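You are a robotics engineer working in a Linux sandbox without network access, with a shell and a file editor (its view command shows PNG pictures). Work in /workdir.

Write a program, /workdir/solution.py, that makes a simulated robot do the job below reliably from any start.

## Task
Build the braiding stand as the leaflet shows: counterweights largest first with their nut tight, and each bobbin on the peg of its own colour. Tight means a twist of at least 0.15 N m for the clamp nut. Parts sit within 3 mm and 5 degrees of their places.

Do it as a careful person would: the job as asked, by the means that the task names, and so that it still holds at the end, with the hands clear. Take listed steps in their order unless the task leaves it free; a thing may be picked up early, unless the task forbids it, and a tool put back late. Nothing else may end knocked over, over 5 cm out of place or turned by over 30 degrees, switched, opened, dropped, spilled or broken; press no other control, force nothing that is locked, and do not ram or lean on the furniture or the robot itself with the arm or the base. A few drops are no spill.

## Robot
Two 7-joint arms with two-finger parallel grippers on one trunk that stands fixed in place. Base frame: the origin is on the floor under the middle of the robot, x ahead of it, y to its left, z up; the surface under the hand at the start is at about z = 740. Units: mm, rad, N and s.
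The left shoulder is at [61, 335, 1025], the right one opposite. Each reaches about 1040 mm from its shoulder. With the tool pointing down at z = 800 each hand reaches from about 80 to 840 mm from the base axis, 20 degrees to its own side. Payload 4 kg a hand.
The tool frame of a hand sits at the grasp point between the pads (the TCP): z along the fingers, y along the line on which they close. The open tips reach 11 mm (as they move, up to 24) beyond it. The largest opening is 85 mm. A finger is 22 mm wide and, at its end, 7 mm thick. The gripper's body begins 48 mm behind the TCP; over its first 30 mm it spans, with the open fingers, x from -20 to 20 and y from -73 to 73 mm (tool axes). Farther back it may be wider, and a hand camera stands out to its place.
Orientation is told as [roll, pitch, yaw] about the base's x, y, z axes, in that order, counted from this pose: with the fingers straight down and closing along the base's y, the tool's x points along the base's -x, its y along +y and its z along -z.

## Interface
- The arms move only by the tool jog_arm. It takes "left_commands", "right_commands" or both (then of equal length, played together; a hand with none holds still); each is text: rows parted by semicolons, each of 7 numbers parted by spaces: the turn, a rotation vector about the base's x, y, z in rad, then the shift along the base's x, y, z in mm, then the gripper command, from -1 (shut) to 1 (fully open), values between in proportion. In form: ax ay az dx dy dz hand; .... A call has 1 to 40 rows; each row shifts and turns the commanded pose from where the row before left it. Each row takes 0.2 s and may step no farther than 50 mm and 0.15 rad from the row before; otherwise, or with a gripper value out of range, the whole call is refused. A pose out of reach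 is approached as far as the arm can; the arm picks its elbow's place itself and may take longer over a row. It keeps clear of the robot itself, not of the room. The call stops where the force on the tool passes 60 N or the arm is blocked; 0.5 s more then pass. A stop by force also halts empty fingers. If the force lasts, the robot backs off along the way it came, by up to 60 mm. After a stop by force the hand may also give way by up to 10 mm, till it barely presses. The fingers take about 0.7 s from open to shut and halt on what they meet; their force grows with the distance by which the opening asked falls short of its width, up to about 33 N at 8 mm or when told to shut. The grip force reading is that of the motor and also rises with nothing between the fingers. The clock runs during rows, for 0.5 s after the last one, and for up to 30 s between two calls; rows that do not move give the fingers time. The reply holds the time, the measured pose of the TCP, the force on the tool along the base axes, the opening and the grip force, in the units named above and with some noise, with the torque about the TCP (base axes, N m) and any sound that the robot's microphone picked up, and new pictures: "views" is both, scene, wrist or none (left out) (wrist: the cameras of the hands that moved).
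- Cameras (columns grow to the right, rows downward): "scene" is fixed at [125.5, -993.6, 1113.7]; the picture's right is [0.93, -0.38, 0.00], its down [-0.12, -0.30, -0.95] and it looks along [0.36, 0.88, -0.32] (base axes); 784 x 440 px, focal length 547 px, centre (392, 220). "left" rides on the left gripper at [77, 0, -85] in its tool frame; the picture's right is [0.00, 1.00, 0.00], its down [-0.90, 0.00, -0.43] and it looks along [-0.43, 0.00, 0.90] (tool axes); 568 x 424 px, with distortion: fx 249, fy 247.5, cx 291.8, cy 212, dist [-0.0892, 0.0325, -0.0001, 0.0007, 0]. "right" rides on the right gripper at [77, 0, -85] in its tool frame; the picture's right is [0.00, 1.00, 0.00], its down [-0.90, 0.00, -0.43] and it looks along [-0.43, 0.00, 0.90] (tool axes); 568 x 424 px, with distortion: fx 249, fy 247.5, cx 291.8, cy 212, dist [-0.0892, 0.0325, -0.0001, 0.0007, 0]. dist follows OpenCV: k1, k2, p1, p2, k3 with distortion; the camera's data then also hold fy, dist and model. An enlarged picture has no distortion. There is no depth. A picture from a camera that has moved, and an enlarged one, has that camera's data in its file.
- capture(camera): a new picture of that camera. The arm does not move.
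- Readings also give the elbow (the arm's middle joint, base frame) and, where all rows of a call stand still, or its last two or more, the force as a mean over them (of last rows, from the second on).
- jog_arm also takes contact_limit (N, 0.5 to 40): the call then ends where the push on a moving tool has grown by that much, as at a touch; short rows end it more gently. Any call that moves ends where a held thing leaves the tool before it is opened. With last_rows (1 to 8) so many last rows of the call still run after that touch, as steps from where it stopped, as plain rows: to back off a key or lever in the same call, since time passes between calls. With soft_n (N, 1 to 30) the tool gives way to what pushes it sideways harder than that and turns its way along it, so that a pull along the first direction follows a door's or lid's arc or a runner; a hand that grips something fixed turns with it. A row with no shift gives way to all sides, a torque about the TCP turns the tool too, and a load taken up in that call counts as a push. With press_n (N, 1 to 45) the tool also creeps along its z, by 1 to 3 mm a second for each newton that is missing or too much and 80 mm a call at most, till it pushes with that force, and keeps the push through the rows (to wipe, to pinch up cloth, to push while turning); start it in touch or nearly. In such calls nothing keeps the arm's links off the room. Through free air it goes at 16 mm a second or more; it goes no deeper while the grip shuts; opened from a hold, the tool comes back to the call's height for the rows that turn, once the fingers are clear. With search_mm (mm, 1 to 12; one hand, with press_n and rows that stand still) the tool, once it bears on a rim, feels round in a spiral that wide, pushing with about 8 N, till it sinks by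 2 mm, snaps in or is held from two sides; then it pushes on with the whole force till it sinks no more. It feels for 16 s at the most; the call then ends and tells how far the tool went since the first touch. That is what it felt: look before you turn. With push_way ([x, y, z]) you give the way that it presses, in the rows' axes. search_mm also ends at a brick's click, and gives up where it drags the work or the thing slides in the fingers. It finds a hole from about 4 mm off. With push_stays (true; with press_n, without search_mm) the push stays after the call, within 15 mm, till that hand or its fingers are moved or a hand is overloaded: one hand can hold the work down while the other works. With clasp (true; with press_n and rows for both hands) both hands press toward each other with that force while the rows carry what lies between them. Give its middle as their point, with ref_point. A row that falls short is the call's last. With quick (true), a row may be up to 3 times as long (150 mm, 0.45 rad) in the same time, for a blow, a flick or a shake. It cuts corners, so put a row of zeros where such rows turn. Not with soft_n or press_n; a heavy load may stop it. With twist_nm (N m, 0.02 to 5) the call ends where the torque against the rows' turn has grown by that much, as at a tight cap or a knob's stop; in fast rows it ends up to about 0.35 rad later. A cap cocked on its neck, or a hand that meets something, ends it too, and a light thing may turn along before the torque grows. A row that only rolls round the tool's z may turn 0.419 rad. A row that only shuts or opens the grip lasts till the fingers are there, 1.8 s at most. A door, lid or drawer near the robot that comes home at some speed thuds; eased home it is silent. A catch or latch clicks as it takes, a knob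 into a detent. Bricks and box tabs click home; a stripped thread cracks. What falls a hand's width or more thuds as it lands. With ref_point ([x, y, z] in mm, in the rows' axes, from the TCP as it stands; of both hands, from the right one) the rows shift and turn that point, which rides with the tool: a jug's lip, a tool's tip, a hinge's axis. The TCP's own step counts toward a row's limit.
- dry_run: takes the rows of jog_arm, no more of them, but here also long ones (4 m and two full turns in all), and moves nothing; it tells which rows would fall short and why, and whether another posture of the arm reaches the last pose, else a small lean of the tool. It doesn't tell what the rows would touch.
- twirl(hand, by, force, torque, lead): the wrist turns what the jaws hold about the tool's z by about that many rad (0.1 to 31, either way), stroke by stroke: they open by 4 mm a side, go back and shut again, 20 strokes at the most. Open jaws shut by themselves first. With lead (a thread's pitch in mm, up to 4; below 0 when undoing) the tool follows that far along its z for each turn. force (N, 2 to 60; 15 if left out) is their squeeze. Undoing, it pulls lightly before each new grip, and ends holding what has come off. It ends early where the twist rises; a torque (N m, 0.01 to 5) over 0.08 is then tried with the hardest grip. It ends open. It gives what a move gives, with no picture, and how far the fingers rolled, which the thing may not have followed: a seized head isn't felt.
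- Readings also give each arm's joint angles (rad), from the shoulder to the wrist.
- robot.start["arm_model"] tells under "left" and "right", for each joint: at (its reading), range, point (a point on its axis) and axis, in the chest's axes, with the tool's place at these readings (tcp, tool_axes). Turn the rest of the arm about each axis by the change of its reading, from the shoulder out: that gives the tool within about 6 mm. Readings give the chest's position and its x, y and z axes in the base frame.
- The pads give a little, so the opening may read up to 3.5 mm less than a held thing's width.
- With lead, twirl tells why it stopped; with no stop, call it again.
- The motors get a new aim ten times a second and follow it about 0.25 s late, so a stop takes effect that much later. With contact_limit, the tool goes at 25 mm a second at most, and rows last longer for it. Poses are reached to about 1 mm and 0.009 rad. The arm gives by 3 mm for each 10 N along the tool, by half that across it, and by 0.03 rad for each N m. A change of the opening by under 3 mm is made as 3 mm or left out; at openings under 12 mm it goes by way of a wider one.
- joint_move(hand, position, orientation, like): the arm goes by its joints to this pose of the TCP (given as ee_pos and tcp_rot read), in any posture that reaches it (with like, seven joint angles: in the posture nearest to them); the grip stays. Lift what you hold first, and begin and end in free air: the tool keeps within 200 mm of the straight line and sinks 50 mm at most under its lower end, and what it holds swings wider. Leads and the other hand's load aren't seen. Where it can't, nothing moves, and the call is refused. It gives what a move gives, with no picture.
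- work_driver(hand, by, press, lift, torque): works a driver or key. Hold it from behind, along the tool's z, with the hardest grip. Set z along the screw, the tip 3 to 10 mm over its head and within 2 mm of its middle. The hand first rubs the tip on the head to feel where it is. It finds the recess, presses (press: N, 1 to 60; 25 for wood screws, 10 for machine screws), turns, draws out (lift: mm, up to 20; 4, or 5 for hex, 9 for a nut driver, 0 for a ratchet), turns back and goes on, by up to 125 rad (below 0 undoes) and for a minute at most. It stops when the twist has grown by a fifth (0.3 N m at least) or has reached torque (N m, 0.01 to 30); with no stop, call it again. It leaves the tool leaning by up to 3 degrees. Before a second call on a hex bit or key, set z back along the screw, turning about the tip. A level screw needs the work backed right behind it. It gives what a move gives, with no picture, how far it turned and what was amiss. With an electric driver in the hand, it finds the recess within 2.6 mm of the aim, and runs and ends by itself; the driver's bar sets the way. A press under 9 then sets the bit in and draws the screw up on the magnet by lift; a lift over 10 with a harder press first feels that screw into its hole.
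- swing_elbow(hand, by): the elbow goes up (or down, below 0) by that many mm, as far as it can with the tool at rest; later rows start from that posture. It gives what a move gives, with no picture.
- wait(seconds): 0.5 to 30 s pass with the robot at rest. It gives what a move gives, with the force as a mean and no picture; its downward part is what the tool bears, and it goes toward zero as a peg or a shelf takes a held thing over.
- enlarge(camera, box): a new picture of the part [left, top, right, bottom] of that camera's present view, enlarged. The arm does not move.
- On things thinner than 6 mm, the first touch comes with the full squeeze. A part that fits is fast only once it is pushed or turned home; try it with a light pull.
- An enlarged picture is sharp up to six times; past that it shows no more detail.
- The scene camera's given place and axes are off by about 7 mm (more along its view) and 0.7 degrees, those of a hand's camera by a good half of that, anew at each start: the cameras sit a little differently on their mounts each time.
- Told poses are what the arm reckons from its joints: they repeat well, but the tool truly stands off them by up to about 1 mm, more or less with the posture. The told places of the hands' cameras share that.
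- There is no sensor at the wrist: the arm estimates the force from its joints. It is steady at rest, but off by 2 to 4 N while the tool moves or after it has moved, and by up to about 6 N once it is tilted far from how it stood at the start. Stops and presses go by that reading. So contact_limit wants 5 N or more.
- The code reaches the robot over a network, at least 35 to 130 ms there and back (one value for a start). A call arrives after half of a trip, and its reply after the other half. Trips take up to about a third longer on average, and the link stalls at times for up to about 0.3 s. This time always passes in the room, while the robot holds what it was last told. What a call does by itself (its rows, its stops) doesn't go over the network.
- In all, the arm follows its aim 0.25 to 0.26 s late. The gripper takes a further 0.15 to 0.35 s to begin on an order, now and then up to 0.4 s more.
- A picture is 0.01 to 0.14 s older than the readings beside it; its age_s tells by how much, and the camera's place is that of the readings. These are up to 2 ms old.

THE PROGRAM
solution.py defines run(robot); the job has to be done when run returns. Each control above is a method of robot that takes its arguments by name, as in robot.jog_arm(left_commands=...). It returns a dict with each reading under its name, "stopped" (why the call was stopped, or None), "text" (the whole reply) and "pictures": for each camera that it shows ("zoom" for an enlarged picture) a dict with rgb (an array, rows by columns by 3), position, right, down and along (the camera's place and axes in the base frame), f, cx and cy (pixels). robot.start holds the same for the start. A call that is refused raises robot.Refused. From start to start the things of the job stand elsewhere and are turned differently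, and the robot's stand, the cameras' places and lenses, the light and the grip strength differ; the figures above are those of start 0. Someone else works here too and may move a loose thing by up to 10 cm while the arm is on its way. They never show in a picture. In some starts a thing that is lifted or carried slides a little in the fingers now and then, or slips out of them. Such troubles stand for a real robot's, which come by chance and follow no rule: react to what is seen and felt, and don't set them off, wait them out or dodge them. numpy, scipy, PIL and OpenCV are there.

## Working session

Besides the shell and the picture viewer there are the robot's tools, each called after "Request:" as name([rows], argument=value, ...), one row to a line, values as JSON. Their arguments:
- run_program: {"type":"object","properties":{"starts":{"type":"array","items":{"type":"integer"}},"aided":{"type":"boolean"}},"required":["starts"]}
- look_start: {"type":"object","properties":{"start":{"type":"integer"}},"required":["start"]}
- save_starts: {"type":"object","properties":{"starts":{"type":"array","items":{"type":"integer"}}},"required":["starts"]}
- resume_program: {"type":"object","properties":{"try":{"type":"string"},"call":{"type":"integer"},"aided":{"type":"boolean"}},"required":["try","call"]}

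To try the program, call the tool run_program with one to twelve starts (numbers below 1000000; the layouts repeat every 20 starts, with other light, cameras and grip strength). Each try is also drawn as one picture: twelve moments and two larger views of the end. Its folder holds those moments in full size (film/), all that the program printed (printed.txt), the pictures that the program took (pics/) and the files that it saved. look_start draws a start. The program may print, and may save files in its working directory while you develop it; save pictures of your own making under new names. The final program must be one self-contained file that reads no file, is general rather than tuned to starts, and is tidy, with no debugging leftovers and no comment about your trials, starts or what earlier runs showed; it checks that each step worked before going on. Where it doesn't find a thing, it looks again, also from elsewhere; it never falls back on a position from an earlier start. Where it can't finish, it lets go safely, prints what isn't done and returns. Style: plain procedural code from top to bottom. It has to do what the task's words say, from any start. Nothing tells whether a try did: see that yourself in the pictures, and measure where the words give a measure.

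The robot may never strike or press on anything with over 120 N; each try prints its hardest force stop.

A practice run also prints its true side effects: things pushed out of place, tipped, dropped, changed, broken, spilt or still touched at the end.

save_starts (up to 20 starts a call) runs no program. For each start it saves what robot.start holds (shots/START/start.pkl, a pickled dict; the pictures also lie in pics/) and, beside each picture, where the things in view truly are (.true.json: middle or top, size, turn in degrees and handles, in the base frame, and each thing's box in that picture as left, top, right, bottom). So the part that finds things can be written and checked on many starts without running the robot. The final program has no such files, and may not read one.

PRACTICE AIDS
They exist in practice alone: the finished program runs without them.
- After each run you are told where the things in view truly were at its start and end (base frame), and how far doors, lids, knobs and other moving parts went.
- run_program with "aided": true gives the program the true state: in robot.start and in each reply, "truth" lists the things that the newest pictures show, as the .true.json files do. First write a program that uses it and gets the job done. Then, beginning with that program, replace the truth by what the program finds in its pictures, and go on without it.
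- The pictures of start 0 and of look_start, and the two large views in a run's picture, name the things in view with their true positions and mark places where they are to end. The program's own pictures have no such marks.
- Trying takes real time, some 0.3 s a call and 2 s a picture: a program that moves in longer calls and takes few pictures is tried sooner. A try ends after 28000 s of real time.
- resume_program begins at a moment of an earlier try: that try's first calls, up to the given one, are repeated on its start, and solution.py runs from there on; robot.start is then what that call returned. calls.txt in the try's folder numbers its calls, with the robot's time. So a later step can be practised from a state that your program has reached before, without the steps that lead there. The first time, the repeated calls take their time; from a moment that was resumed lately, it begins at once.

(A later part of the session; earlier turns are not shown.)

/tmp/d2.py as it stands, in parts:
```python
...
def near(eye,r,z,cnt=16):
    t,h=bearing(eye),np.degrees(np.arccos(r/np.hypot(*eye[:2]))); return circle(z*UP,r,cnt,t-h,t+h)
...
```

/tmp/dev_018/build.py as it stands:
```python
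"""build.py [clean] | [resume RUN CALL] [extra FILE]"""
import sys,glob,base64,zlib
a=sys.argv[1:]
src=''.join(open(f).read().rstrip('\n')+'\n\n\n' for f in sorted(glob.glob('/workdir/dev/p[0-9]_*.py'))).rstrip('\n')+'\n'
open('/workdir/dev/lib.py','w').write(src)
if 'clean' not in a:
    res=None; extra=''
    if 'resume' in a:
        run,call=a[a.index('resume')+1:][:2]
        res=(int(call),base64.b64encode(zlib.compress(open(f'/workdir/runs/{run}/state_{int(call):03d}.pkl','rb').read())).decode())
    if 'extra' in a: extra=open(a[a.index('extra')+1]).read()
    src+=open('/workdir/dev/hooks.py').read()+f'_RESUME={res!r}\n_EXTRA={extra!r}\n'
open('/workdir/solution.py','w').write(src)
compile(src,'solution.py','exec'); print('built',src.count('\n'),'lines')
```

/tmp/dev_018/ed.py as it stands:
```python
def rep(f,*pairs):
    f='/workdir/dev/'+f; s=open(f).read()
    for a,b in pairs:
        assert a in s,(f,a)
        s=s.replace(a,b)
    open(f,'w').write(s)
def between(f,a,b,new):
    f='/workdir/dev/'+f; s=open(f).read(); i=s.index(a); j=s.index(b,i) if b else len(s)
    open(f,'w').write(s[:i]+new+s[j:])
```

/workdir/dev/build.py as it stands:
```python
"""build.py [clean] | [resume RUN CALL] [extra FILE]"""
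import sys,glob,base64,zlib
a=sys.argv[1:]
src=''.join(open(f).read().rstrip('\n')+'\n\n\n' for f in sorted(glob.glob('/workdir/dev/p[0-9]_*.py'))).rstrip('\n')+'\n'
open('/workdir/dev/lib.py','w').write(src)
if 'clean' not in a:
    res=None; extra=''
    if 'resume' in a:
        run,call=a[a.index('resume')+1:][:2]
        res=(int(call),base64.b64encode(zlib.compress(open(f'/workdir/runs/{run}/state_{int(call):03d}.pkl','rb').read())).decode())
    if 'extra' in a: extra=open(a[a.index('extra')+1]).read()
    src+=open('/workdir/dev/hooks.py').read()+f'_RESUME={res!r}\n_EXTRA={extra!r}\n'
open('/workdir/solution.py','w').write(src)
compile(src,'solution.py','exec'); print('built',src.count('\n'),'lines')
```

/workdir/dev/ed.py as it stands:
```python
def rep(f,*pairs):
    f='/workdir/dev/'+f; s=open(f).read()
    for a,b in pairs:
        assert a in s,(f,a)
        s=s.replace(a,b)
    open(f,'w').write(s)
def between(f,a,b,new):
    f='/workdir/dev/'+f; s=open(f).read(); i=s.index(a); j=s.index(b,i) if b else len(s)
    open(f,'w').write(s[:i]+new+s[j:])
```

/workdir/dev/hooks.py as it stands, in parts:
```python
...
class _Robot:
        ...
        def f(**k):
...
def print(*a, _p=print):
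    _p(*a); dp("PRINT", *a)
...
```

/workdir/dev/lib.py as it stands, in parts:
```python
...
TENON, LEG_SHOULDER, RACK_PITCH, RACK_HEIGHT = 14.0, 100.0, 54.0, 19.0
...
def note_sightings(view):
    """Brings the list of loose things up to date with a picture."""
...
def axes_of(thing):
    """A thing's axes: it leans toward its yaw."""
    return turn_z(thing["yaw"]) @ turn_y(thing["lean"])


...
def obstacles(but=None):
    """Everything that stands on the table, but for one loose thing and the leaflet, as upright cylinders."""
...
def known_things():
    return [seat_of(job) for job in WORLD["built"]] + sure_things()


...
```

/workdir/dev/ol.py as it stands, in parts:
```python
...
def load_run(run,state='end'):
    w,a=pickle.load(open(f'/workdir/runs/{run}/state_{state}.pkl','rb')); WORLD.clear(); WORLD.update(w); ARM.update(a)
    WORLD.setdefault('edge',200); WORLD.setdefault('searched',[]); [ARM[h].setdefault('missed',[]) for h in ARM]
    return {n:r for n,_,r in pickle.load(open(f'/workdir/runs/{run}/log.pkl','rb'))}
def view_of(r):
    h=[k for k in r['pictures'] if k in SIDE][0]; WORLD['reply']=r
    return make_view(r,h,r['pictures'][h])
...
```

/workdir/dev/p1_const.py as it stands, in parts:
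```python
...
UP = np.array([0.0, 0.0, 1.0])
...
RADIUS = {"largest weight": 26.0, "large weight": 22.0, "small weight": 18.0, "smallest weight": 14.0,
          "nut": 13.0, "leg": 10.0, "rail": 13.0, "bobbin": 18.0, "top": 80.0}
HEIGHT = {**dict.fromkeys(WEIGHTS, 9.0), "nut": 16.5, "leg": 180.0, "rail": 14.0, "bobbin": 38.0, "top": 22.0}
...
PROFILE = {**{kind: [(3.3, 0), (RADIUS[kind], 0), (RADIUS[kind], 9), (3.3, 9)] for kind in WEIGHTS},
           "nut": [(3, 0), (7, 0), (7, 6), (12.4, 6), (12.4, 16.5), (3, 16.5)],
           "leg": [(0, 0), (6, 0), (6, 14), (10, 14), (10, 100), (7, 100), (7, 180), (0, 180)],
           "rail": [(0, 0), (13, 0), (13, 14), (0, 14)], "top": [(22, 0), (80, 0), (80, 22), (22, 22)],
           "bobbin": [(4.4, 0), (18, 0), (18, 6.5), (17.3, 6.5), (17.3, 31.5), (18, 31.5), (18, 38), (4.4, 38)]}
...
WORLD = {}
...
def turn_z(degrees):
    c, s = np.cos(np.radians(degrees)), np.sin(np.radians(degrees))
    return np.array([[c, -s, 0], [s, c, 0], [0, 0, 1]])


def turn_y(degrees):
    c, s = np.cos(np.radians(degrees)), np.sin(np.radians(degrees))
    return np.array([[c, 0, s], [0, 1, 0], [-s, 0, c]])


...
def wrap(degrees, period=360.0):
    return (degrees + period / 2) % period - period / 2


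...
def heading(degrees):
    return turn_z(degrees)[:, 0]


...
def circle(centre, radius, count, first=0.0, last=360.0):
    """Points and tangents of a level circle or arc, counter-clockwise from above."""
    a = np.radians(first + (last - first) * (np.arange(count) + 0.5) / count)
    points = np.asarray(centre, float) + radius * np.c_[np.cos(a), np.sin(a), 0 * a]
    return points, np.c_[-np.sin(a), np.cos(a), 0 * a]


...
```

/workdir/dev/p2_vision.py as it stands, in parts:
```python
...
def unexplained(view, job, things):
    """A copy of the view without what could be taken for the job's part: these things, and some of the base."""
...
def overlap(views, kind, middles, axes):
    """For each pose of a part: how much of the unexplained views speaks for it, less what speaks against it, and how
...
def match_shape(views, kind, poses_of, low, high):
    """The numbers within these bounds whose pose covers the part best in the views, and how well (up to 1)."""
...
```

```bash
cd /workdir; cat > /tmp/e.py <<'E'
exec(open('/workdir/dev/ed.py').read())
between('p1_const.py','def facets(kind):',None,'''def part_mesh(kind, spacing):
    """Rings of points over a part, from its middle, no farther apart along its profile than the spacing."""
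    unit = circle(0 * UP, 1.01, 16, -11.25, 348.75)[0]
    if kind == "rail":
        unit = unit / abs(unit).max(1, keepdims=True) * [47 / 13, 1, 0]
    corners = np.array(PROFILE[kind], float) - [0, HEIGHT[kind] / 2]
    profile = np.vstack([np.linspace(a, b, 2 + int(np.linalg.norm(b - a) / spacing))[:-1]
                         for a, b in zip(corners, corners[1:])] + [corners[-1]])
    return profile[:, :1, None] * unit + profile[:, 1:, None] * UP


def facets(kind):
    """Small facets that cover a part: their places, from the part's middle, and their outward normals times area."""
    mesh = part_mesh(kind, max(RADIUS[kind], HEIGHT[kind]) / 30 + 2)
    beside = np.roll(mesh, -1, 1)
    places = (mesh[1:] + mesh[:-1] + beside[1:] + beside[:-1]) / 4
    return places.reshape(-1, 3), np.cross(beside[1:] - mesh[:-1], mesh[1:] - beside[:-1]).reshape(-1, 3) / 2


def depth_below(kind, axes):
    """How far the lowest point of a part with these axes lies below its middle."""
    return -(axes[..., 2, :] @ part_mesh(kind, np.inf).reshape(-1, 3).T).min(-1)
''')
between('p2_vision.py','def match_shape(',None,'''def match_shape(views, kind, poses_of, low, high):
    """The numbers (x, y, height, yaw, lean, roll) within these bounds whose pose covers the part best in the views,
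    and how well (up to 1). What is found is also tried end for end."""
    def evolved(starts):
        return differential_evolution(lambda numbers: -overlap(views, kind, *poses_of(numbers.T))[0],
                                      list(zip(low, high)), init=starts, maxiter=60, tol=0, polish=False, seed=0,
                                      vectorized=True, updating="deferred").x

    chance = np.random.default_rng(0)
    trials = chance.uniform(low, high, (8, 500, 6))
    merits, covered = np.hstack([overlap(views, kind, *poses_of(batch)) for batch in trials])
    best = evolved(trials.reshape(-1, 6)[np.argsort(-merits - 0.7 * covered)[:70]])
    turned = [*best[:3], wrap(best[3] + 180), 180 - best[4], best[5]]
    options = np.array([evolved(chance.normal(start, [4, 4, 0.1, 8, 8, 8], (30, 6)).clip(low, high))
                        for start in (best, turned)])
    merits, covered = overlap(views, kind, *poses_of(options))
    return options[merits.argmax()], merits.max() / (covered[merits.argmax()] + 0.001)


def fit_fallen(views, kind, near, columns):
    """The part as a loose thing, from unexplained views of a place near which it lies, or leans on the columns."""
    below = columns[(columns[:, 2] > 10) & (np.linalg.norm(columns[:, :2] - near[:2], axis=1) < columns[:, 2] + 40)]
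    highest = min(below[:, 3].max(initial=WORLD["table"]) - WORLD["table"] + 4, 130)

    def poses_of(numbers):
        axes = Rotation.from_euler("ZYX", numbers[:, 3:], degrees=True).as_matrix()
        return np.c_[numbers[:, :2], WORLD["table"] + highest * numbers[:, 2] ** 2 + depth_below(kind, axes)], axes

    reach, most_lean = {"leg": (70, 140), "nut": (25, 180), "bobbin": (30, 100)}.get(kind, (40, 55))
    most_roll = 95 if kind == "rail" else 0.01
    numbers, score = match_shape(views, kind, poses_of, [*(near[:2] - reach), 0, -200, 0, -most_roll],
                                 [*(near[:2] + reach), 1, 200, most_lean, most_roll])
    (middle,), _ = poses_of(numbers[None])
    yaw, lean, roll = numbers[3], numbers[4], abs(numbers[5])
    lean = lean if lean > (2.5 if kind == "leg" else 7) or 10 < roll < 60 else 0.0
    if kind == "bobbin" and lean > 80 and heading(yaw) @ middle > 0:
        yaw, lean = yaw + 180, 180 - lean
    foot = middle - HEIGHT[kind] / 2 * turn_z(yaw) @ turn_y(lean)[:, 2]
    for level in (WORLD["table"], WORLD["base"][2]):
        foot[2] = level if not lean and roll < 60 and abs(foot[2] - level) < 4 else foot[2]
    return {"kind": kind, "at": foot, "yaw": yaw, "lean": lean, "on edge": roll > 60, "score": score}
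''')
E
python3 /tmp/e.py; python3 dev/build.py
cat > dev/tfall.py <<'E'
exec(open('/workdir/dev/ol.py').read())
import re,os
def cases(runs):
    for run in runs:
        d='/workdir/runs/'+run; L=None; states=sorted(int(f[-7:-4]) for f in glob.glob(d+'/state_[0-9]*.pkl')); k=0
        lines=open(d+'/dev.txt').read().split('\n'); look=None; last=0
        for l in lines:
            if 'look at' in l: look=np.array(re.search(r'at \[([^]]*)\]',l)[1].split(),float)
            if 'FALLEN' in l and 'TRUE' in l and 'round stand' not in l and float(re.search(r'score (\S+)',l)[1])>0.2:
                n=int(l[1:].split()[0]); st=max(s for s in states if s<=n)
                if run=='021_start0' and n>240: continue
                L=load_run(run,'%03d'%st); mid=np.array(re.search(r'mid \[([^]]*)\]',l)[1].split(),float)
                true=mid+np.array(re.search(r'TRUE d \[([^]]*)\]',l)[1].split(),float); tilt=float(l.split()[-1])
                calls=[c for c in L if st<c<=n]
                for c in calls[:-2]: note_sightings(view_of(L[c]))
                job=WORLD['jobs'][0]
                views=[unexplained(view_of(L[c]),job,known_things()) for c in calls[-2:]]
                yield run,n,job,views,look,true,tilt,l
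if __name__=='__main__':
  for run,n,job,views,look,true,tilt,l in cases(sys.argv[1:]):
    t0=time.time(); r=fit_fallen(views,job['kind'],look,obstacles())
    mid=r['at']+axes_of(r)[:,2]*HEIGHT[job['kind']]/2
    print(run[-7:],n,job['kind'],'old',re.search(r'yaw.*score \S+',l)[0],'| yaw %.0f lean %.0f (%.0f) score %.2f'%(r['yaw'],r['lean'],tilt,r['score']),(true-mid).round(1),'EDGE'*bool(r['on edge']),'%.0fs'%(time.time()-t0),flush=True)
E
(OMP_NUM_THREADS=1 python3 dev/tfall.py 021_start{0,1,2,3,9} > /tmp/o1 2>&1 & OMP_NUM_THREADS=1 python3 dev/tfall.py 021_start{6,8,13} >/tmp/o2 2>&1; wait); cat /tmp/o1 /tmp/o2
```

```text
built 2025 lines
_start0 64 leg old yaw 185 lean 99 score 0.96 | yaw -175 lean 99 (99) score 0.96 [ 0.5 -1.5 -1.5]  2s
_start0 129 leg old yaw 80 lean 82 score 0.92 | yaw 80 lean 82 (83) score 0.91 [ 0.5  1.3 -1.5]  1s
_start0 157 leg old yaw 81 lean 80 score 0.96 | yaw 81 lean 80 (83) score 0.95 [ 0.4 -0.2 -4.5]  2s
_start0 233 rail old yaw 168 lean 0 score 0.55 | yaw 168 lean 0 (90) score 0.82 [  0.8  -4.8 -10.6] EDGE 1s
_start0 236 rail old yaw 166 lean 0 score 0.37 | yaw -14 lean 0 (90) score 0.89 [ 1.9 -1.1  6. ]  1s
_start1 46 leg old yaw 94 lean 86 score 0.90 | yaw 94 lean 86 (86) score 0.90 [ 0.5 -0.9 -2.4]  2s
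_start1 97 leg old yaw -120 lean 90 score 0.96 | yaw -120 lean 90 (90) score 0.96 [ 0.6  0.9 -2.1]  2s
_start1 155 leg old yaw 115 lean 89 score 0.91 | yaw 115 lean 89 (90) score 0.91 [-0.2  0.5 -2.2]  1s
_start1 216 leg old yaw -66 lean 101 score 0.79 | yaw 115 lean 77 (77) score 0.96 [-0.2  0.1 -1.4]  2s
_start1 236 leg old yaw 115 lean 76 score 0.94 | yaw 115 lean 76 (77) score 0.94 [ 0.1 -0.6 -1.3]  2s
_start2 49 leg old yaw 110 lean 91 score 0.92 | yaw 110 lean 91 (90) score 0.92 [ 0.9 -1.1 -1.7]  2s
_start2 105 leg old yaw -1 lean 88 score 0.69 | yaw -181 lean 91 (90) score 0.82 [-1.1  0.8 -0.6]  2s
_start3 129 leg old yaw 105 lean 91 score 0.90 | yaw 105 lean 91 (90) score 0.90 [ 0.9 -0.6 -0.4]  2s
_start3 166 leg old yaw -63 lean 90 score 0.77 | yaw 118 lean 89 (90) score 0.97 [-1.4  1.6 -1.1]  2s
_start3 186 leg old yaw 114 lean 90 score 0.94 | yaw 114 lean 90 (90) score 0.93 [-0.5  0.5 -2.2]  2s
_start9 48 leg old yaw 113 lean 86 score 0.89 | yaw 113 lean 86 (87) score 0.89 [ 1.6 -1.7  0.8]  2s
_start9 79 leg old yaw -121 lean 76 score 0.79 | yaw 59 lean 103 (102) score 0.95 [ 0.3  1.1 -2.7]  1s
_start9 119 leg old yaw 59 lean 104 score 0.95 | yaw 59 lean 104 (102) score 0.95 [ 0.2  0.6 -3.1]  2s
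_start9 145 leg old yaw 180 lean 90 score 0.95 | yaw -180 lean 90 (90) score 0.96 [-1.   0.2 -0.1]  2s
_start9 183 leg old yaw 133 lean 89 score 0.92 | yaw 132 lean 89 (90) score 0.92 [ 0.8 -0.6 -0.4]  2s
_start9 245 leg old yaw 136 lean 88 score 0.92 | yaw 136 lean 88 (90) score 0.92 [-2.   1.2 -0.2]  1s
_start6 63 leg old yaw -66 lean 95 score 0.78 | yaw 115 lean 83 (84) score 0.97 [-0.8  1.6 -0.2]  2s
_start6 120 leg old yaw -67 lean 97 score 0.75 | yaw 114 lean 83 (84) score 0.95 [-0.2  0.1 -1.1]  2s
_start6 184 leg old yaw 113 lean 83 score 0.95 | yaw 113 lean 83 (84) score 0.95 [-0.2  0.6 -0.6]  2s
_start6 210 leg old yaw 0 lean 91 score 0.74 | yaw -180 lean 89 (90) score 0.95 [-0.8  0.5 -0.9]  2s
_start6 234 leg old yaw -180 lean 90 score 0.94 | yaw -180 lean 90 (90) score 0.95 [-0.4  0.  -0.3]  2s
_start6 261 leg old yaw 182 lean 90 score 0.95 | yaw -178 lean 90 (90) score 0.95 [-1.3 -0.  -0.7]  2s
_start6 352 leg old yaw 82 lean 0 score 0.70 | yaw 100 lean 6 (14) score 0.81 [  2.6   3.8 -14.2]  2s
_start6 400 leg old yaw -132 lean 0 score 0.66 | yaw 51 lean 9 (16) score 0.93 [-11.7  -2.7 -17.2]  2s
_start6 422 leg old yaw -17 lean 92 score 0.83 | yaw -17 lean 92 (90) score 0.83 [-0.8  0.8 -2.5]  2s
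_start6 447 leg old yaw -180 lean 90 score 0.97 | yaw -180 lean 90 (90) score 0.97 [-1.3 -0.6 -0.3]  2s
_start8 48 leg old yaw 155 lean 95 score 0.96 | yaw 155 lean 95 (96) score 0.96 [ 0.5  0.3 -2.7]  1s
_start8 124 leg old yaw 88 lean 91 score 0.95 | yaw 88 lean 92 (90) score 0.95 [ 0.2  0.1 -0.4]  1s
_start8 171 leg old yaw -60 lean 83 score 0.66 | yaw -59 lean 87 (90) score 0.96 [ 0.6 -0.6 -5.1]  1s
start13 77 leg old yaw 85 lean 73 score 0.94 | yaw 85 lean 73 (72) score 0.94 [ 0.7 -2.2 -0.2]  1s
start13 217 leg old yaw -59 lean 90 score 0.74 | yaw 120 lean 90 (90) score 0.92 [-0.2 -0.2 -1.3]  1s
start13 226 leg old yaw -195 lean 90 score 0.97 | yaw 165 lean 90 (90) score 0.97 [-1.1 -0.2 -0.1]  2s
start13 250 leg old yaw 121 lean 90 score 0.93 | yaw 121 lean 90 (90) score 0.93 [-0.2 -0.1 -0.5]  1s
start13 302 leg old yaw 121 lean 90 score 0.91 | yaw 121 lean 90 (90) score 0.91 [-0.7 -0.2 -1.5]  1s
start13 340 leg old yaw -101 lean 89 score 0.70 | yaw 77 lean 88 (90) score 0.93 [1.3 1.8 2. ]  1s
start13 360 leg old yaw 79 lean 91 score 0.95 | yaw 79 lean 91 (90) score 0.95 [-0.7  0.  -0.7]  1s
```

```bash
cd /workdir; cat > /tmp/e.py <<'E'
exec(open('/workdir/dev/ed.py').read())
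between('p2_vision.py','def match_shape(',None,'''def resting_poses(kind, numbers, columns):
    """For rows of (x, y, yaw, lean, roll): the middles and axes of a part that rests so on the table or on the
    columns. A leg that is nearly upright stands in a hole."""
    axes = Rotation.from_euler("ZYX", numbers[:, 2:], degrees=True).as_matrix()
    points = np.float32(part_mesh(kind, 12)[:, ::2].reshape(-1, 3) @ axes.transpose(0, 2, 1))
    ground = np.full(points.shape[:2], WORLD["table"], np.float32)
    for x, y, radius, top in columns:
        over = np.hypot(points[..., 0] + numbers[:, :1] - x, points[..., 1] + numbers[:, 1:2] - y) < radius - 2
        ground[over] = np.maximum(ground[over], top)
    heights = (ground - points[..., 2]).max(1) - TENON * (kind == "leg") * (numbers[:, 3] < 25)
    return np.c_[numbers[:, :2], np.maximum(heights, WORLD["table"] + depth_below(kind, axes))], axes


def match_shape(views, kind, columns, low, high):
    """The resting pose within these bounds that covers the part best in the views, and how well (up to 1). What is
    found first is also tried turned over."""
    def merits(numbers):
        return overlap(views, kind, *resting_poses(kind, numbers, columns))

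    def evolved(starts):
        return differential_evolution(lambda numbers: -merits(numbers.T)[0], list(zip(low, high)), init=starts,
                                      maxiter=50, tol=0, polish=False, seed=0, vectorized=True, updating="deferred").x

    chance = np.random.default_rng(0)
    trials = chance.uniform(low, high, (8, 500, 5))
    merit, covered = np.hstack([merits(batch) for batch in trials])
    x, y, yaw, lean, roll = best = evolved(trials.reshape(-1, 5)[np.argsort(-merit - 0.7 * covered)[:70]])
    turned = [[x, y, yaw, 0, 0], [x, y, yaw, 0, 90]] if kind == "rail" else [[x, y, wrap(yaw + 180), 180 - lean, 0]]
    options = np.array([evolved(chance.normal(start, [4, 4, 8, 8, 8], (30, 5)).clip(low, high))
                        for start in [best, *turned]])
    merit, covered = merits(options)
    return options[merit.argmax()], merit.max() / (covered[merit.argmax()] + 0.001)


def fit_fallen(views, kind, near, columns):
    """The part as a loose thing, from unexplained views of a place near which it lies."""
    reach, most_lean = {"leg": (70, 140), "nut": (25, 180), "bobbin": (30, 100)}.get(kind, (40, 55))
    most_roll = 95 if kind == "rail" else 0.01
    columns = columns[np.linalg.norm(columns[:, :2] - near[:2], axis=1) < columns[:, 2] + reach + 90]
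    numbers, score = match_shape(views, kind, columns, [*(near[:2] - reach), -200, 0, -most_roll],
                                 [*(near[:2] + reach), 200, most_lean, most_roll])
    (middle,), _ = resting_poses(kind, numbers[None], columns)
    yaw, lean, roll = numbers[2], numbers[3], abs(numbers[4])
    lean = lean if lean > (2.5 if kind == "leg" else 7) or 10 < roll < 60 else 0.0
    if kind == "bobbin" and lean > 80 and heading(yaw) @ middle > 0:
        yaw, lean = yaw + 180, 180 - lean
    foot = middle - HEIGHT[kind] / 2 * turn_z(yaw) @ turn_y(lean)[:, 2]
    for level in (WORLD["table"], WORLD["base"][2]):
        foot[2] = level if not lean and abs(foot[2] - level) < 4 else foot[2]
    return {"kind": kind, "at": foot, "yaw": yaw, "lean": lean, "on edge": roll > 60, "score": score}
''')
E
python3 /tmp/e.py; python3 dev/build.py
sed -i 's/n>240/n>300/' dev/tfall.py
(OMP_NUM_THREADS=1 python3 dev/tfall.py 021_start{0,1,2,3,9} > /tmp/o1 2>&1 & OMP_NUM_THREADS=1 python3 dev/tfall.py 021_start{6,8,13} >/tmp/o2 2>&1; wait); cat /tmp/o1 /tmp/o2 | sed -E 's/old yaw [-0-9]+ lean [0-9]+ score//'
```

```text
built 2034 lines
_start0 64 leg  0.96 | yaw 14 lean 125 (99) score 0.93 [ -18.2   29.6 -216.5]  3s
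_start0 129 leg  0.92 | yaw 80 lean 82 (83) score 0.91 [0.4 1.6 0.4]  3s
_start0 157 leg  0.96 | yaw 81 lean 80 (83) score 0.96 [ 0.4 -0.2 -3.7]  2s
_start0 233 rail  0.55 | yaw -191 lean 0 (90) score 0.85 [  0.7  -4.5 -18.1] EDGE 2s
_start0 236 rail  0.37 | yaw -13 lean 1 (90) score -0.48 [ -0.9   5.5 -10.7]  2s
_start0 245 rail  0.38 | yaw 164 lean 0 (90) score 0.36 [ -1.2   2.5 -14. ] EDGE 2s
_start0 248 rail  0.45 | yaw -17 lean 0 (90) score -0.44 [-0.8 -2.8 -8.3]  1s
_start0 263 rail  0.38 | yaw -196 lean 0 (90) score 0.71 [ -0.2  -9.1 -18.1] EDGE 1s
_start0 266 rail  0.44 | yaw -16 lean 0 (90) score -0.67 [ 1.6 -5.8 -9.7]  2s
_start0 278 rail  0.36 | yaw -15 lean 0 (90) score 0.68 [ -2.4  -5.7 -18.1] EDGE 2s
_start0 281 rail  0.43 | yaw -14 lean 0 (90) score -0.71 [ 0.7 -6.8 -9.8]  2s
_start0 293 rail  0.36 | yaw -16 lean 0 (90) score 0.66 [ -2.5  -6.6 -18.1] EDGE 2s
_start0 296 rail  0.45 | yaw -15 lean 0 (90) score -0.74 [ 1.3 -6.7 -9.7]  2s
_start1 46 leg  0.90 | yaw 94 lean 85 (86) score 0.88 [ 0.7 -0.6 -0.2]  2s
_start1 97 leg  0.96 | yaw -120 lean 89 (90) score 0.96 [-0.2 -0.7 -1.6]  2s
_start1 155 leg  0.91 | yaw 115 lean 89 (90) score 0.92 [-0.3  0.5 -1.6]  2s
_start1 216 leg  0.79 | yaw 115 lean 76 (77) score 0.96 [-0.4  0.6 -1.1]  3s
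_start1 236 leg  0.94 | yaw 115 lean 76 (77) score 0.94 [ 0.1 -0.5 -1. ]  3s
_start2 49 leg  0.92 | yaw 109 lean 92 (90) score 0.92 [ 0.9 -1.4 -0.4]  2s
_start2 105 leg  0.69 | yaw 179 lean 91 (90) score 0.82 [-1.1  0.8 -0.3]  2s
_start3 129 leg  0.90 | yaw 105 lean 90 (90) score 0.90 [ 0.8 -0.3 -0.2]  2s
_start3 166 leg  0.77 | yaw 117 lean 92 (90) score 0.92 [-0.1  0.  -3.3]  2s
_start3 186 leg  0.94 | yaw 114 lean 91 (90) score 0.94 [ 0.5 -1.4 -0.3]  2s
_start9 48 leg  0.89 | yaw -44 lean 121 (87) score 1.00 [   5.6   16.5 -203.2]  2s
_start9 79 leg  0.79 | yaw 59 lean 104 (102) score 0.95 [ 0.1  0.9 -3. ]  2s
_start9 119 leg  0.95 | yaw 59 lean 104 (102) score 0.95 [ 0.3  0.7 -3.1]  2s
_start9 145 leg  0.95 | yaw -180 lean 90 (90) score 0.96 [-1.2  0.2 -0.2]  2s
_start9 183 leg  0.92 | yaw 132 lean 89 (90) score 0.92 [ 1.  -0.9 -0.5]  3s
_start9 245 leg  0.92 | yaw 181 lean 99 (90) score 0.88 [  13.   -39.4 -165.9]  3s
_start6 63 leg  0.78 | yaw 115 lean 84 (84) score 0.95 [ 0.5 -1.2 -1. ]  3s
_start6 120 leg  0.75 | yaw 114 lean 83 (84) score 0.95 [-0.2  0.  -1.3]  2s
_start6 184 leg  0.95 | yaw 113 lean 84 (84) score 0.94 [ 0.1  0.3 -0.8]  2s
_start6 210 leg  0.74 | yaw -180 lean 89 (90) score 0.95 [-0.9  0.5 -1. ]  1s
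_start6 234 leg  0.94 | yaw 180 lean 90 (90) score 0.95 [-0.4  0.1 -0.2]  2s
_start6 261 leg  0.95 | yaw -178 lean 90 (90) score 0.95 [-1.5 -0.  -0.4]  2s
_start6 352 leg  0.70 | yaw 134 lean 17 (14) score 1.00 [  14.8    6.8 -131. ]  3s
_start6 400 leg  0.66 | yaw 17 lean 61 (16) score 0.79 [ -42.1  -17.8 -127.9]  3s
_start6 422 leg  0.83 | yaw -18 lean 89 (90) score 0.83 [ 0.7 -0.3 -1. ]  3s
_start6 447 leg  0.97 | yaw 180 lean 90 (90) score 0.97 [-1.4 -0.6 -0.2]  2s
_start8 48 leg  0.96 | yaw 155 lean 94 (96) score 0.96 [-0.1  0.5 -3.2]  2s
_start8 124 leg  0.95 | yaw 88 lean 92 (90) score 0.95 [ 0.3  0.  -0.4]  2s
_start8 171 leg  0.66 | yaw -59 lean 85 (90) score 0.95 [ 1.5 -1.6 -6.7]  2s
start13 77 leg  0.94 | yaw 85 lean 73 (72) score 0.94 [ 0.7 -2.   0.2]  2s
start13 217 leg  0.74 | yaw 120 lean 91 (90) score 0.92 [-0.4 -0.2 -0.2]  2s
start13 226 leg  0.97 | yaw 165 lean 85 (90) score 0.56 [30.  -8.3 -6.4]  3s
start13 250 leg  0.93 | yaw 121 lean 90 (90) score 0.93 [-0.6  0.7 -0.5]  2s
start13 302 leg  0.91 | yaw 121 lean 89 (90) score 0.91 [-0.7 -0.2 -1. ]  2s
start13 340 leg  0.70 | yaw -101 lean 84 (90) score 0.70 [-0.9 -3.3  0.6]  3s
start13 360 leg  0.95 | yaw 79 lean 91 (90) score 0.95 [-0.7 -0.2  0. ]  2s
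```

```bash
cd /workdir; ls; ls dev; wc -l dev/p*.py; cat dev/p1_const.py
```

```text
dev
pics
runs
shots
solution.py
start0
tile.py
build.py
collect.py
dv.py
ed.py
hooks.py
lib.py
lib0.py
mont.py
ol.py
p1_const.py
p2_vision.py
p3_world.py
p4_motion.py
p5_skills.py
sh.sh
tcal.py
tdet.py
tfall.py
theld.py
tplan.py
x_drop.py
  199 dev/p1_const.py
  608 dev/p2_vision.py
  432 dev/p3_world.py
  275 dev/p4_motion.py
  412 dev/p5_skills.py
 1926 total
"""Builds the braiding stand: weights, nut, legs, rails, bobbins and top, in the leaflet's order."""
import itertools

import cv2
import numpy as np
from scipy.optimize import differential_evolution, least_squares, linear_sum_assignment
from scipy.spatial.transform import Rotation

# ---------------------------------------------------------------- measures (mm and degrees)
UP = np.array([0.0, 0.0, 1.0])
SIDE = {"left": 1, "right": -1}
OTHER = {"left": "right", "right": "left"}
TOOL_DOWN = np.diag([-1.0, 1.0, -1.0])
CAMERA_AT = np.array([77.0, 0.0, -84.5])
CAMERA_AXES = np.array([[0, 1, 0], [-0.9026, 0, -0.4305], [-0.4305, 0, 0.9026]]).T
WRIST_BACK = 309.5
UPPER_ARM, FOREARM = 420.8, 314.4
SHOULDER = {"left": np.array([61.0, 335.0, 1025.0]), "right": np.array([60.0, -335.0, 1025.0])}
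HOME = {"left": np.array([490.0, 500.0, 1085.0, 200.0, 0.0]), "right": np.array([490.0, -500.0, 1085.0, 160.0, 0.0])}
SURVEY_SPOTS = [(440, 330, 0), (600, 330, 15), (420, 60, 5), (520, 520, 20), (600, 100, 20), (440, 500, -10)]
LOOK_HEIGHT, HOVER = 65.0, 14.0
LEAST_TILT, MOST_TILT = -40.0, 62.0
TABLE = 740.0

BASE_RADIUS, BASE_HEIGHT = 125.0, 24.0
PEG_CIRCLE, PEG_HEIGHT, PATCH_RADIUS = 98.0, 26.0, 22.5
ROD_HEIGHT, SOCKET = 47.5, 12.0
NUT_RUN = 6 * 2 * np.pi
LEG_PLACES = [(33.0, 42.0), (33.0, -42.0), (-33.0, 42.0), (-33.0, -42.0)]
TENON, LEG_SHOULDER, RACK_PITCH, RACK_HEIGHT = 14.0, 100.0, 54.0, 19.0
WEIGHTS = ["largest weight", "large weight", "small weight", "smallest weight"]
RADIUS = {"largest weight": 26.0, "large weight": 22.0, "small weight": 18.0, "smallest weight": 14.0,
          "nut": 13.0, "leg": 10.0, "rail": 13.0, "bobbin": 18.0, "top": 80.0}
HEIGHT = {**dict.fromkeys(WEIGHTS, 9.0), "nut": 16.5, "leg": 180.0, "rail": 14.0, "bobbin": 38.0, "top": 22.0}
FLANGE_HEIGHT = 6.5
# Each part's shape as (radius, height), from its foot round to its top; the rail's is drawn out into a bar.
PROFILE = {**{kind: [(3.3, 0), (RADIUS[kind], 0), (RADIUS[kind], 9), (3.3, 9)] for kind in WEIGHTS},
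           "nut": [(3, 0), (7, 0), (7, 6), (12.4, 6), (12.4, 16.5), (3, 16.5)],
           "leg": [(0, 0), (6, 0), (6, 14), (10, 14), (10, 100), (7, 100), (7, 180), (0, 180)],
           "rail": [(0, 0), (13, 0), (13, 14), (0, 14)], "top": [(22, 0), (80, 0), (80, 22), (22, 22)],
           "bobbin": [(4.4, 0), (18, 0), (18, 6.5), (17.3, 6.5), (17.3, 31.5), (18, 31.5), (18, 38), (4.4, 38)]}
MADE_OF = {**dict.fromkeys(WEIGHTS, "brass"), "nut": "black", "rail": "walnut",
           **dict.fromkeys(("leg", "bobbin", "top"), "wood")}
# How far a part can slide down in the fingers and still be held.
SLACK = {**dict.fromkeys(WEIGHTS, 6.0), "nut": 8.0, "leg": 26.0, "rail": 8.0, "bobbin": 22.0, "top": 12.0}

# Colours as log(red / green), log(blue / green) against the table top; the patches in their order round the base.
PATCHES = {"yellow": (0.11, -0.91), "purple": (0.32, 0.66), "green": (-0.55, -0.48), "pink": (0.39, 0.28),
           "blue": (-0.33, 0.60), "orange": (0.47, -0.48), "red": (0.89, 0.17), "teal": (-0.82, 0.08)}
THREADS = {"yellow": (0.16, -1.27), "purple": (0.43, 0.78), "green": (-0.70, -0.68), "pink": (0.49, 0.30),
           "blue": (-0.55, 0.70), "orange": (0.60, -0.95), "red": (1.22, 0.21), "teal": (-1.17, 0.04)}
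FLANGE = (0.12, -0.15)
GRID = 2.0
BOBBIN_ORDER = ["purple", "yellow", "teal", "red", "orange", "blue", "pink", "green"]

LEAFLET_LEAN, LEAFLET_HALF_WIDTH, LEAFLET_LENGTH = 62.0, 210.0, 297.0
LEAFLET_DRAWINGS = [(100, 28, 20), (-101, 38, 27), (151, 110, 13), (50, 110, 13), (-50, 110, 13), (-151, 110, 13),
                    (151, 211, 22), (50, 200, 13), (-50, 192, 12), (-151, 197, 12)]
LEAFLET_BLANKS = [(185, 35, 15), (152, 35, 10), (48, 35, 10), (0, 30, 15), (-48, 30, 10), (-152, 38, 10),
                  (-188, 38, 15), (100, 112, 10), (0, 112, 10), (-100, 112, 10), (195, 112, 7), (-195, 112, 7),
                  (100, 72, 0), (-101, 80, 0), (92, 225, 6), (-108, 228, 8), (-130, 278, 10)]

# What is known at present: the arms, the things on the table and the parts that are built in.
ARM = {}
WORLD = {}


class Trouble(Exception):
    """A step did not work; the text says what was seen or felt."""


# ---------------------------------------------------------------- geometry
def turn_z(degrees):
    c, s = np.cos(np.radians(degrees)), np.sin(np.radians(degrees))
    return np.array([[c, -s, 0], [s, c, 0], [0, 0, 1]])


def turn_y(degrees):
    c, s = np.cos(np.radians(degrees)), np.sin(np.radians(degrees))
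    return np.array([[c, 0, s], [0, 1, 0], [-s, 0, c]])


def tool_axes(yaw, tilt):
    """The tool pointing down, tilted about its closing line, then turned about the vertical."""
    return turn_z(yaw) @ turn_y(tilt) @ TOOL_DOWN


def wrap(degrees, period=360.0):
    return (degrees + period / 2) % period - period / 2


def bearing(vector):
    return np.degrees(np.arctan2(vector[1], vector[0]))


def heading(degrees):
    return turn_z(degrees)[:, 0]


def apart(a, b):
    return float(np.hypot(a[0] - b[0], a[1] - b[1]))


def ramp(values, zero, one):
    return np.clip((values - zero) / (one - zero), 0, 1)


def circle(centre, radius, count, first=0.0, last=360.0):
    """Points and tangents of a level circle or arc, counter-clockwise from above."""
    a = np.radians(first + (last - first) * (np.arange(count) + 0.5) / count)
    points = np.asarray(centre, float) + radius * np.c_[np.cos(a), np.sin(a), 0 * a]
    return points, np.c_[-np.sin(a), np.cos(a), 0 * a]


def segment(start, end, count):
    share = (np.arange(count)[:, None] + 0.5) / count
    way = np.asarray(end, float) - start
    return start + share * way, np.tile(way / np.linalg.norm(way), (count, 1))


def joined(outlines):
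    return np.vstack([o[0] for o in outlines]), np.vstack([o[1] for o in outlines])


def on_base(x, y, z=0.0):
    """A place given in the base's own axes, from the middle of its upper face."""
    return WORLD["base"][:3] + turn_z(WORLD["base"][3]) @ np.array([x, y, z])


def peg_place(colour):
    return PEG_CIRCLE * heading(22.5 + 45 * list(PATCHES).index(colour))[:2]


def tip_reach(gap):
    """How far the finger tips reach beyond the TCP at this opening."""
    return np.sqrt(57.5 ** 2 - (gap / 2 - 5.5) ** 2) - 33.0


def hand_blocks(gap):
    """The hand as blocks in the tool frame, each a pair of level rectangles (x0, x1, y0, y1, z)."""
    h, t = gap / 2, tip_reach(gap)
    finger = [((-11, 11, h, h + 7.5, t), (-11, 11, h, h + 7.5, t - 38)),
              ((-8, 8, h + 7, h + 12, t - 6), (-10, 10, h + 7, h + 16, t - 40)),
              ((-14, 14, h + 2, h + 31, t - 44), (-14, 14, 30, 68, -88)),
              ((-20, 20, h + 1, h + 15, t - 44), (-20, 20, 7, 20, -80))]
    mirrored = [tuple((x0, x1, -y1, -y0, z) for x0, x1, y0, y1, z in block) for block in finger]
    return finger + mirrored + [((-18, 18, -28, 28, -66), (-22, 22, -36, 36, -97))]


def block_points(block, spacing):
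    near, far = np.array(block, float)
    points = []
    for share in np.linspace(0, 1, 2 + int(abs(far[4] - near[4]) / spacing)):
        x0, x1, y0, y1, z = near + share * (far - near)
        xs = np.linspace(x0, x1, 2 + int((x1 - x0) / spacing))
        ys = np.linspace(y0, y1, 2 + int((y1 - y0) / spacing))
        points += [(x, y, z) for x in xs for y in ys if share == 0 or x in (x0, x1) or y in (y0, y1)]
    return np.array(points)


def hand_points(gap, spacing):
    """Points on the outside of the fingers, the gripper's body, its camera and the wrist."""
    camera = ((36, 102, -14, 14, -82), (36, 102, -14, 14, -122))
    housing = ((30, 72, -46, 46, -147), (30, 72, -46, 46, -185))
    box = ((-55, -33, -15, 15, -83), (-55, -33, -15, 15, -124))
    rings = [circle(z * UP, 38 if z > -142 else 41, int(270 / spacing))[0] for z in np.arange(-97, -250, -spacing)]
    return np.vstack([block_points(block, spacing) for block in hand_blocks(gap) + [camera, housing, box]] + rings)


def part_points(kind):
    """Points on the outside of a part, from its foot."""
    levels = np.linspace(0, HEIGHT[kind], 2 + int(HEIGHT[kind] / 20))
    if kind == "rail":
        return np.array([(x, y, z) for x in np.linspace(-47, 47, 6) for y in (-13, 13) for z in levels])
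    return np.vstack([circle(z * UP, RADIUS[kind], 8 + int(RADIUS[kind] / 3))[0] for z in levels])


def part_mesh(kind, spacing):
    """Rings of points over a part, from its middle, no farther apart along its profile than the spacing."""
    unit = circle(0 * UP, 1.01, 16, -11.25, 348.75)[0]
    if kind == "rail":
        unit = unit / abs(unit).max(1, keepdims=True) * [47 / 13, 1, 0]
    corners = np.array(PROFILE[kind], float) - [0, HEIGHT[kind] / 2]
    profile = np.vstack([np.linspace(a, b, 2 + int(np.linalg.norm(b - a) / spacing))[:-1]
                         for a, b in zip(corners, corners[1:])] + [corners[-1]])
    return profile[:, :1, None] * unit + profile[:, 1:, None] * UP


def facets(kind):
    """Small facets that cover a part: their places, from the part's middle, and their outward normals times area."""
    mesh = part_mesh(kind, max(RADIUS[kind], HEIGHT[kind]) / 30 + 2)
    beside = np.roll(mesh, -1, 1)
    places = (mesh[1:] + mesh[:-1] + beside[1:] + beside[:-1]) / 4
    return places.reshape(-1, 3), np.cross(beside[1:] - mesh[:-1], mesh[1:] - beside[:-1]).reshape(-1, 3) / 2


def depth_below(kind, axes):
    """How far the lowest point of a part with these axes lies below its middle."""
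    return -(axes[..., 2, :] @ part_mesh(kind, np.inf).reshape(-1, 3).T).min(-1)
```

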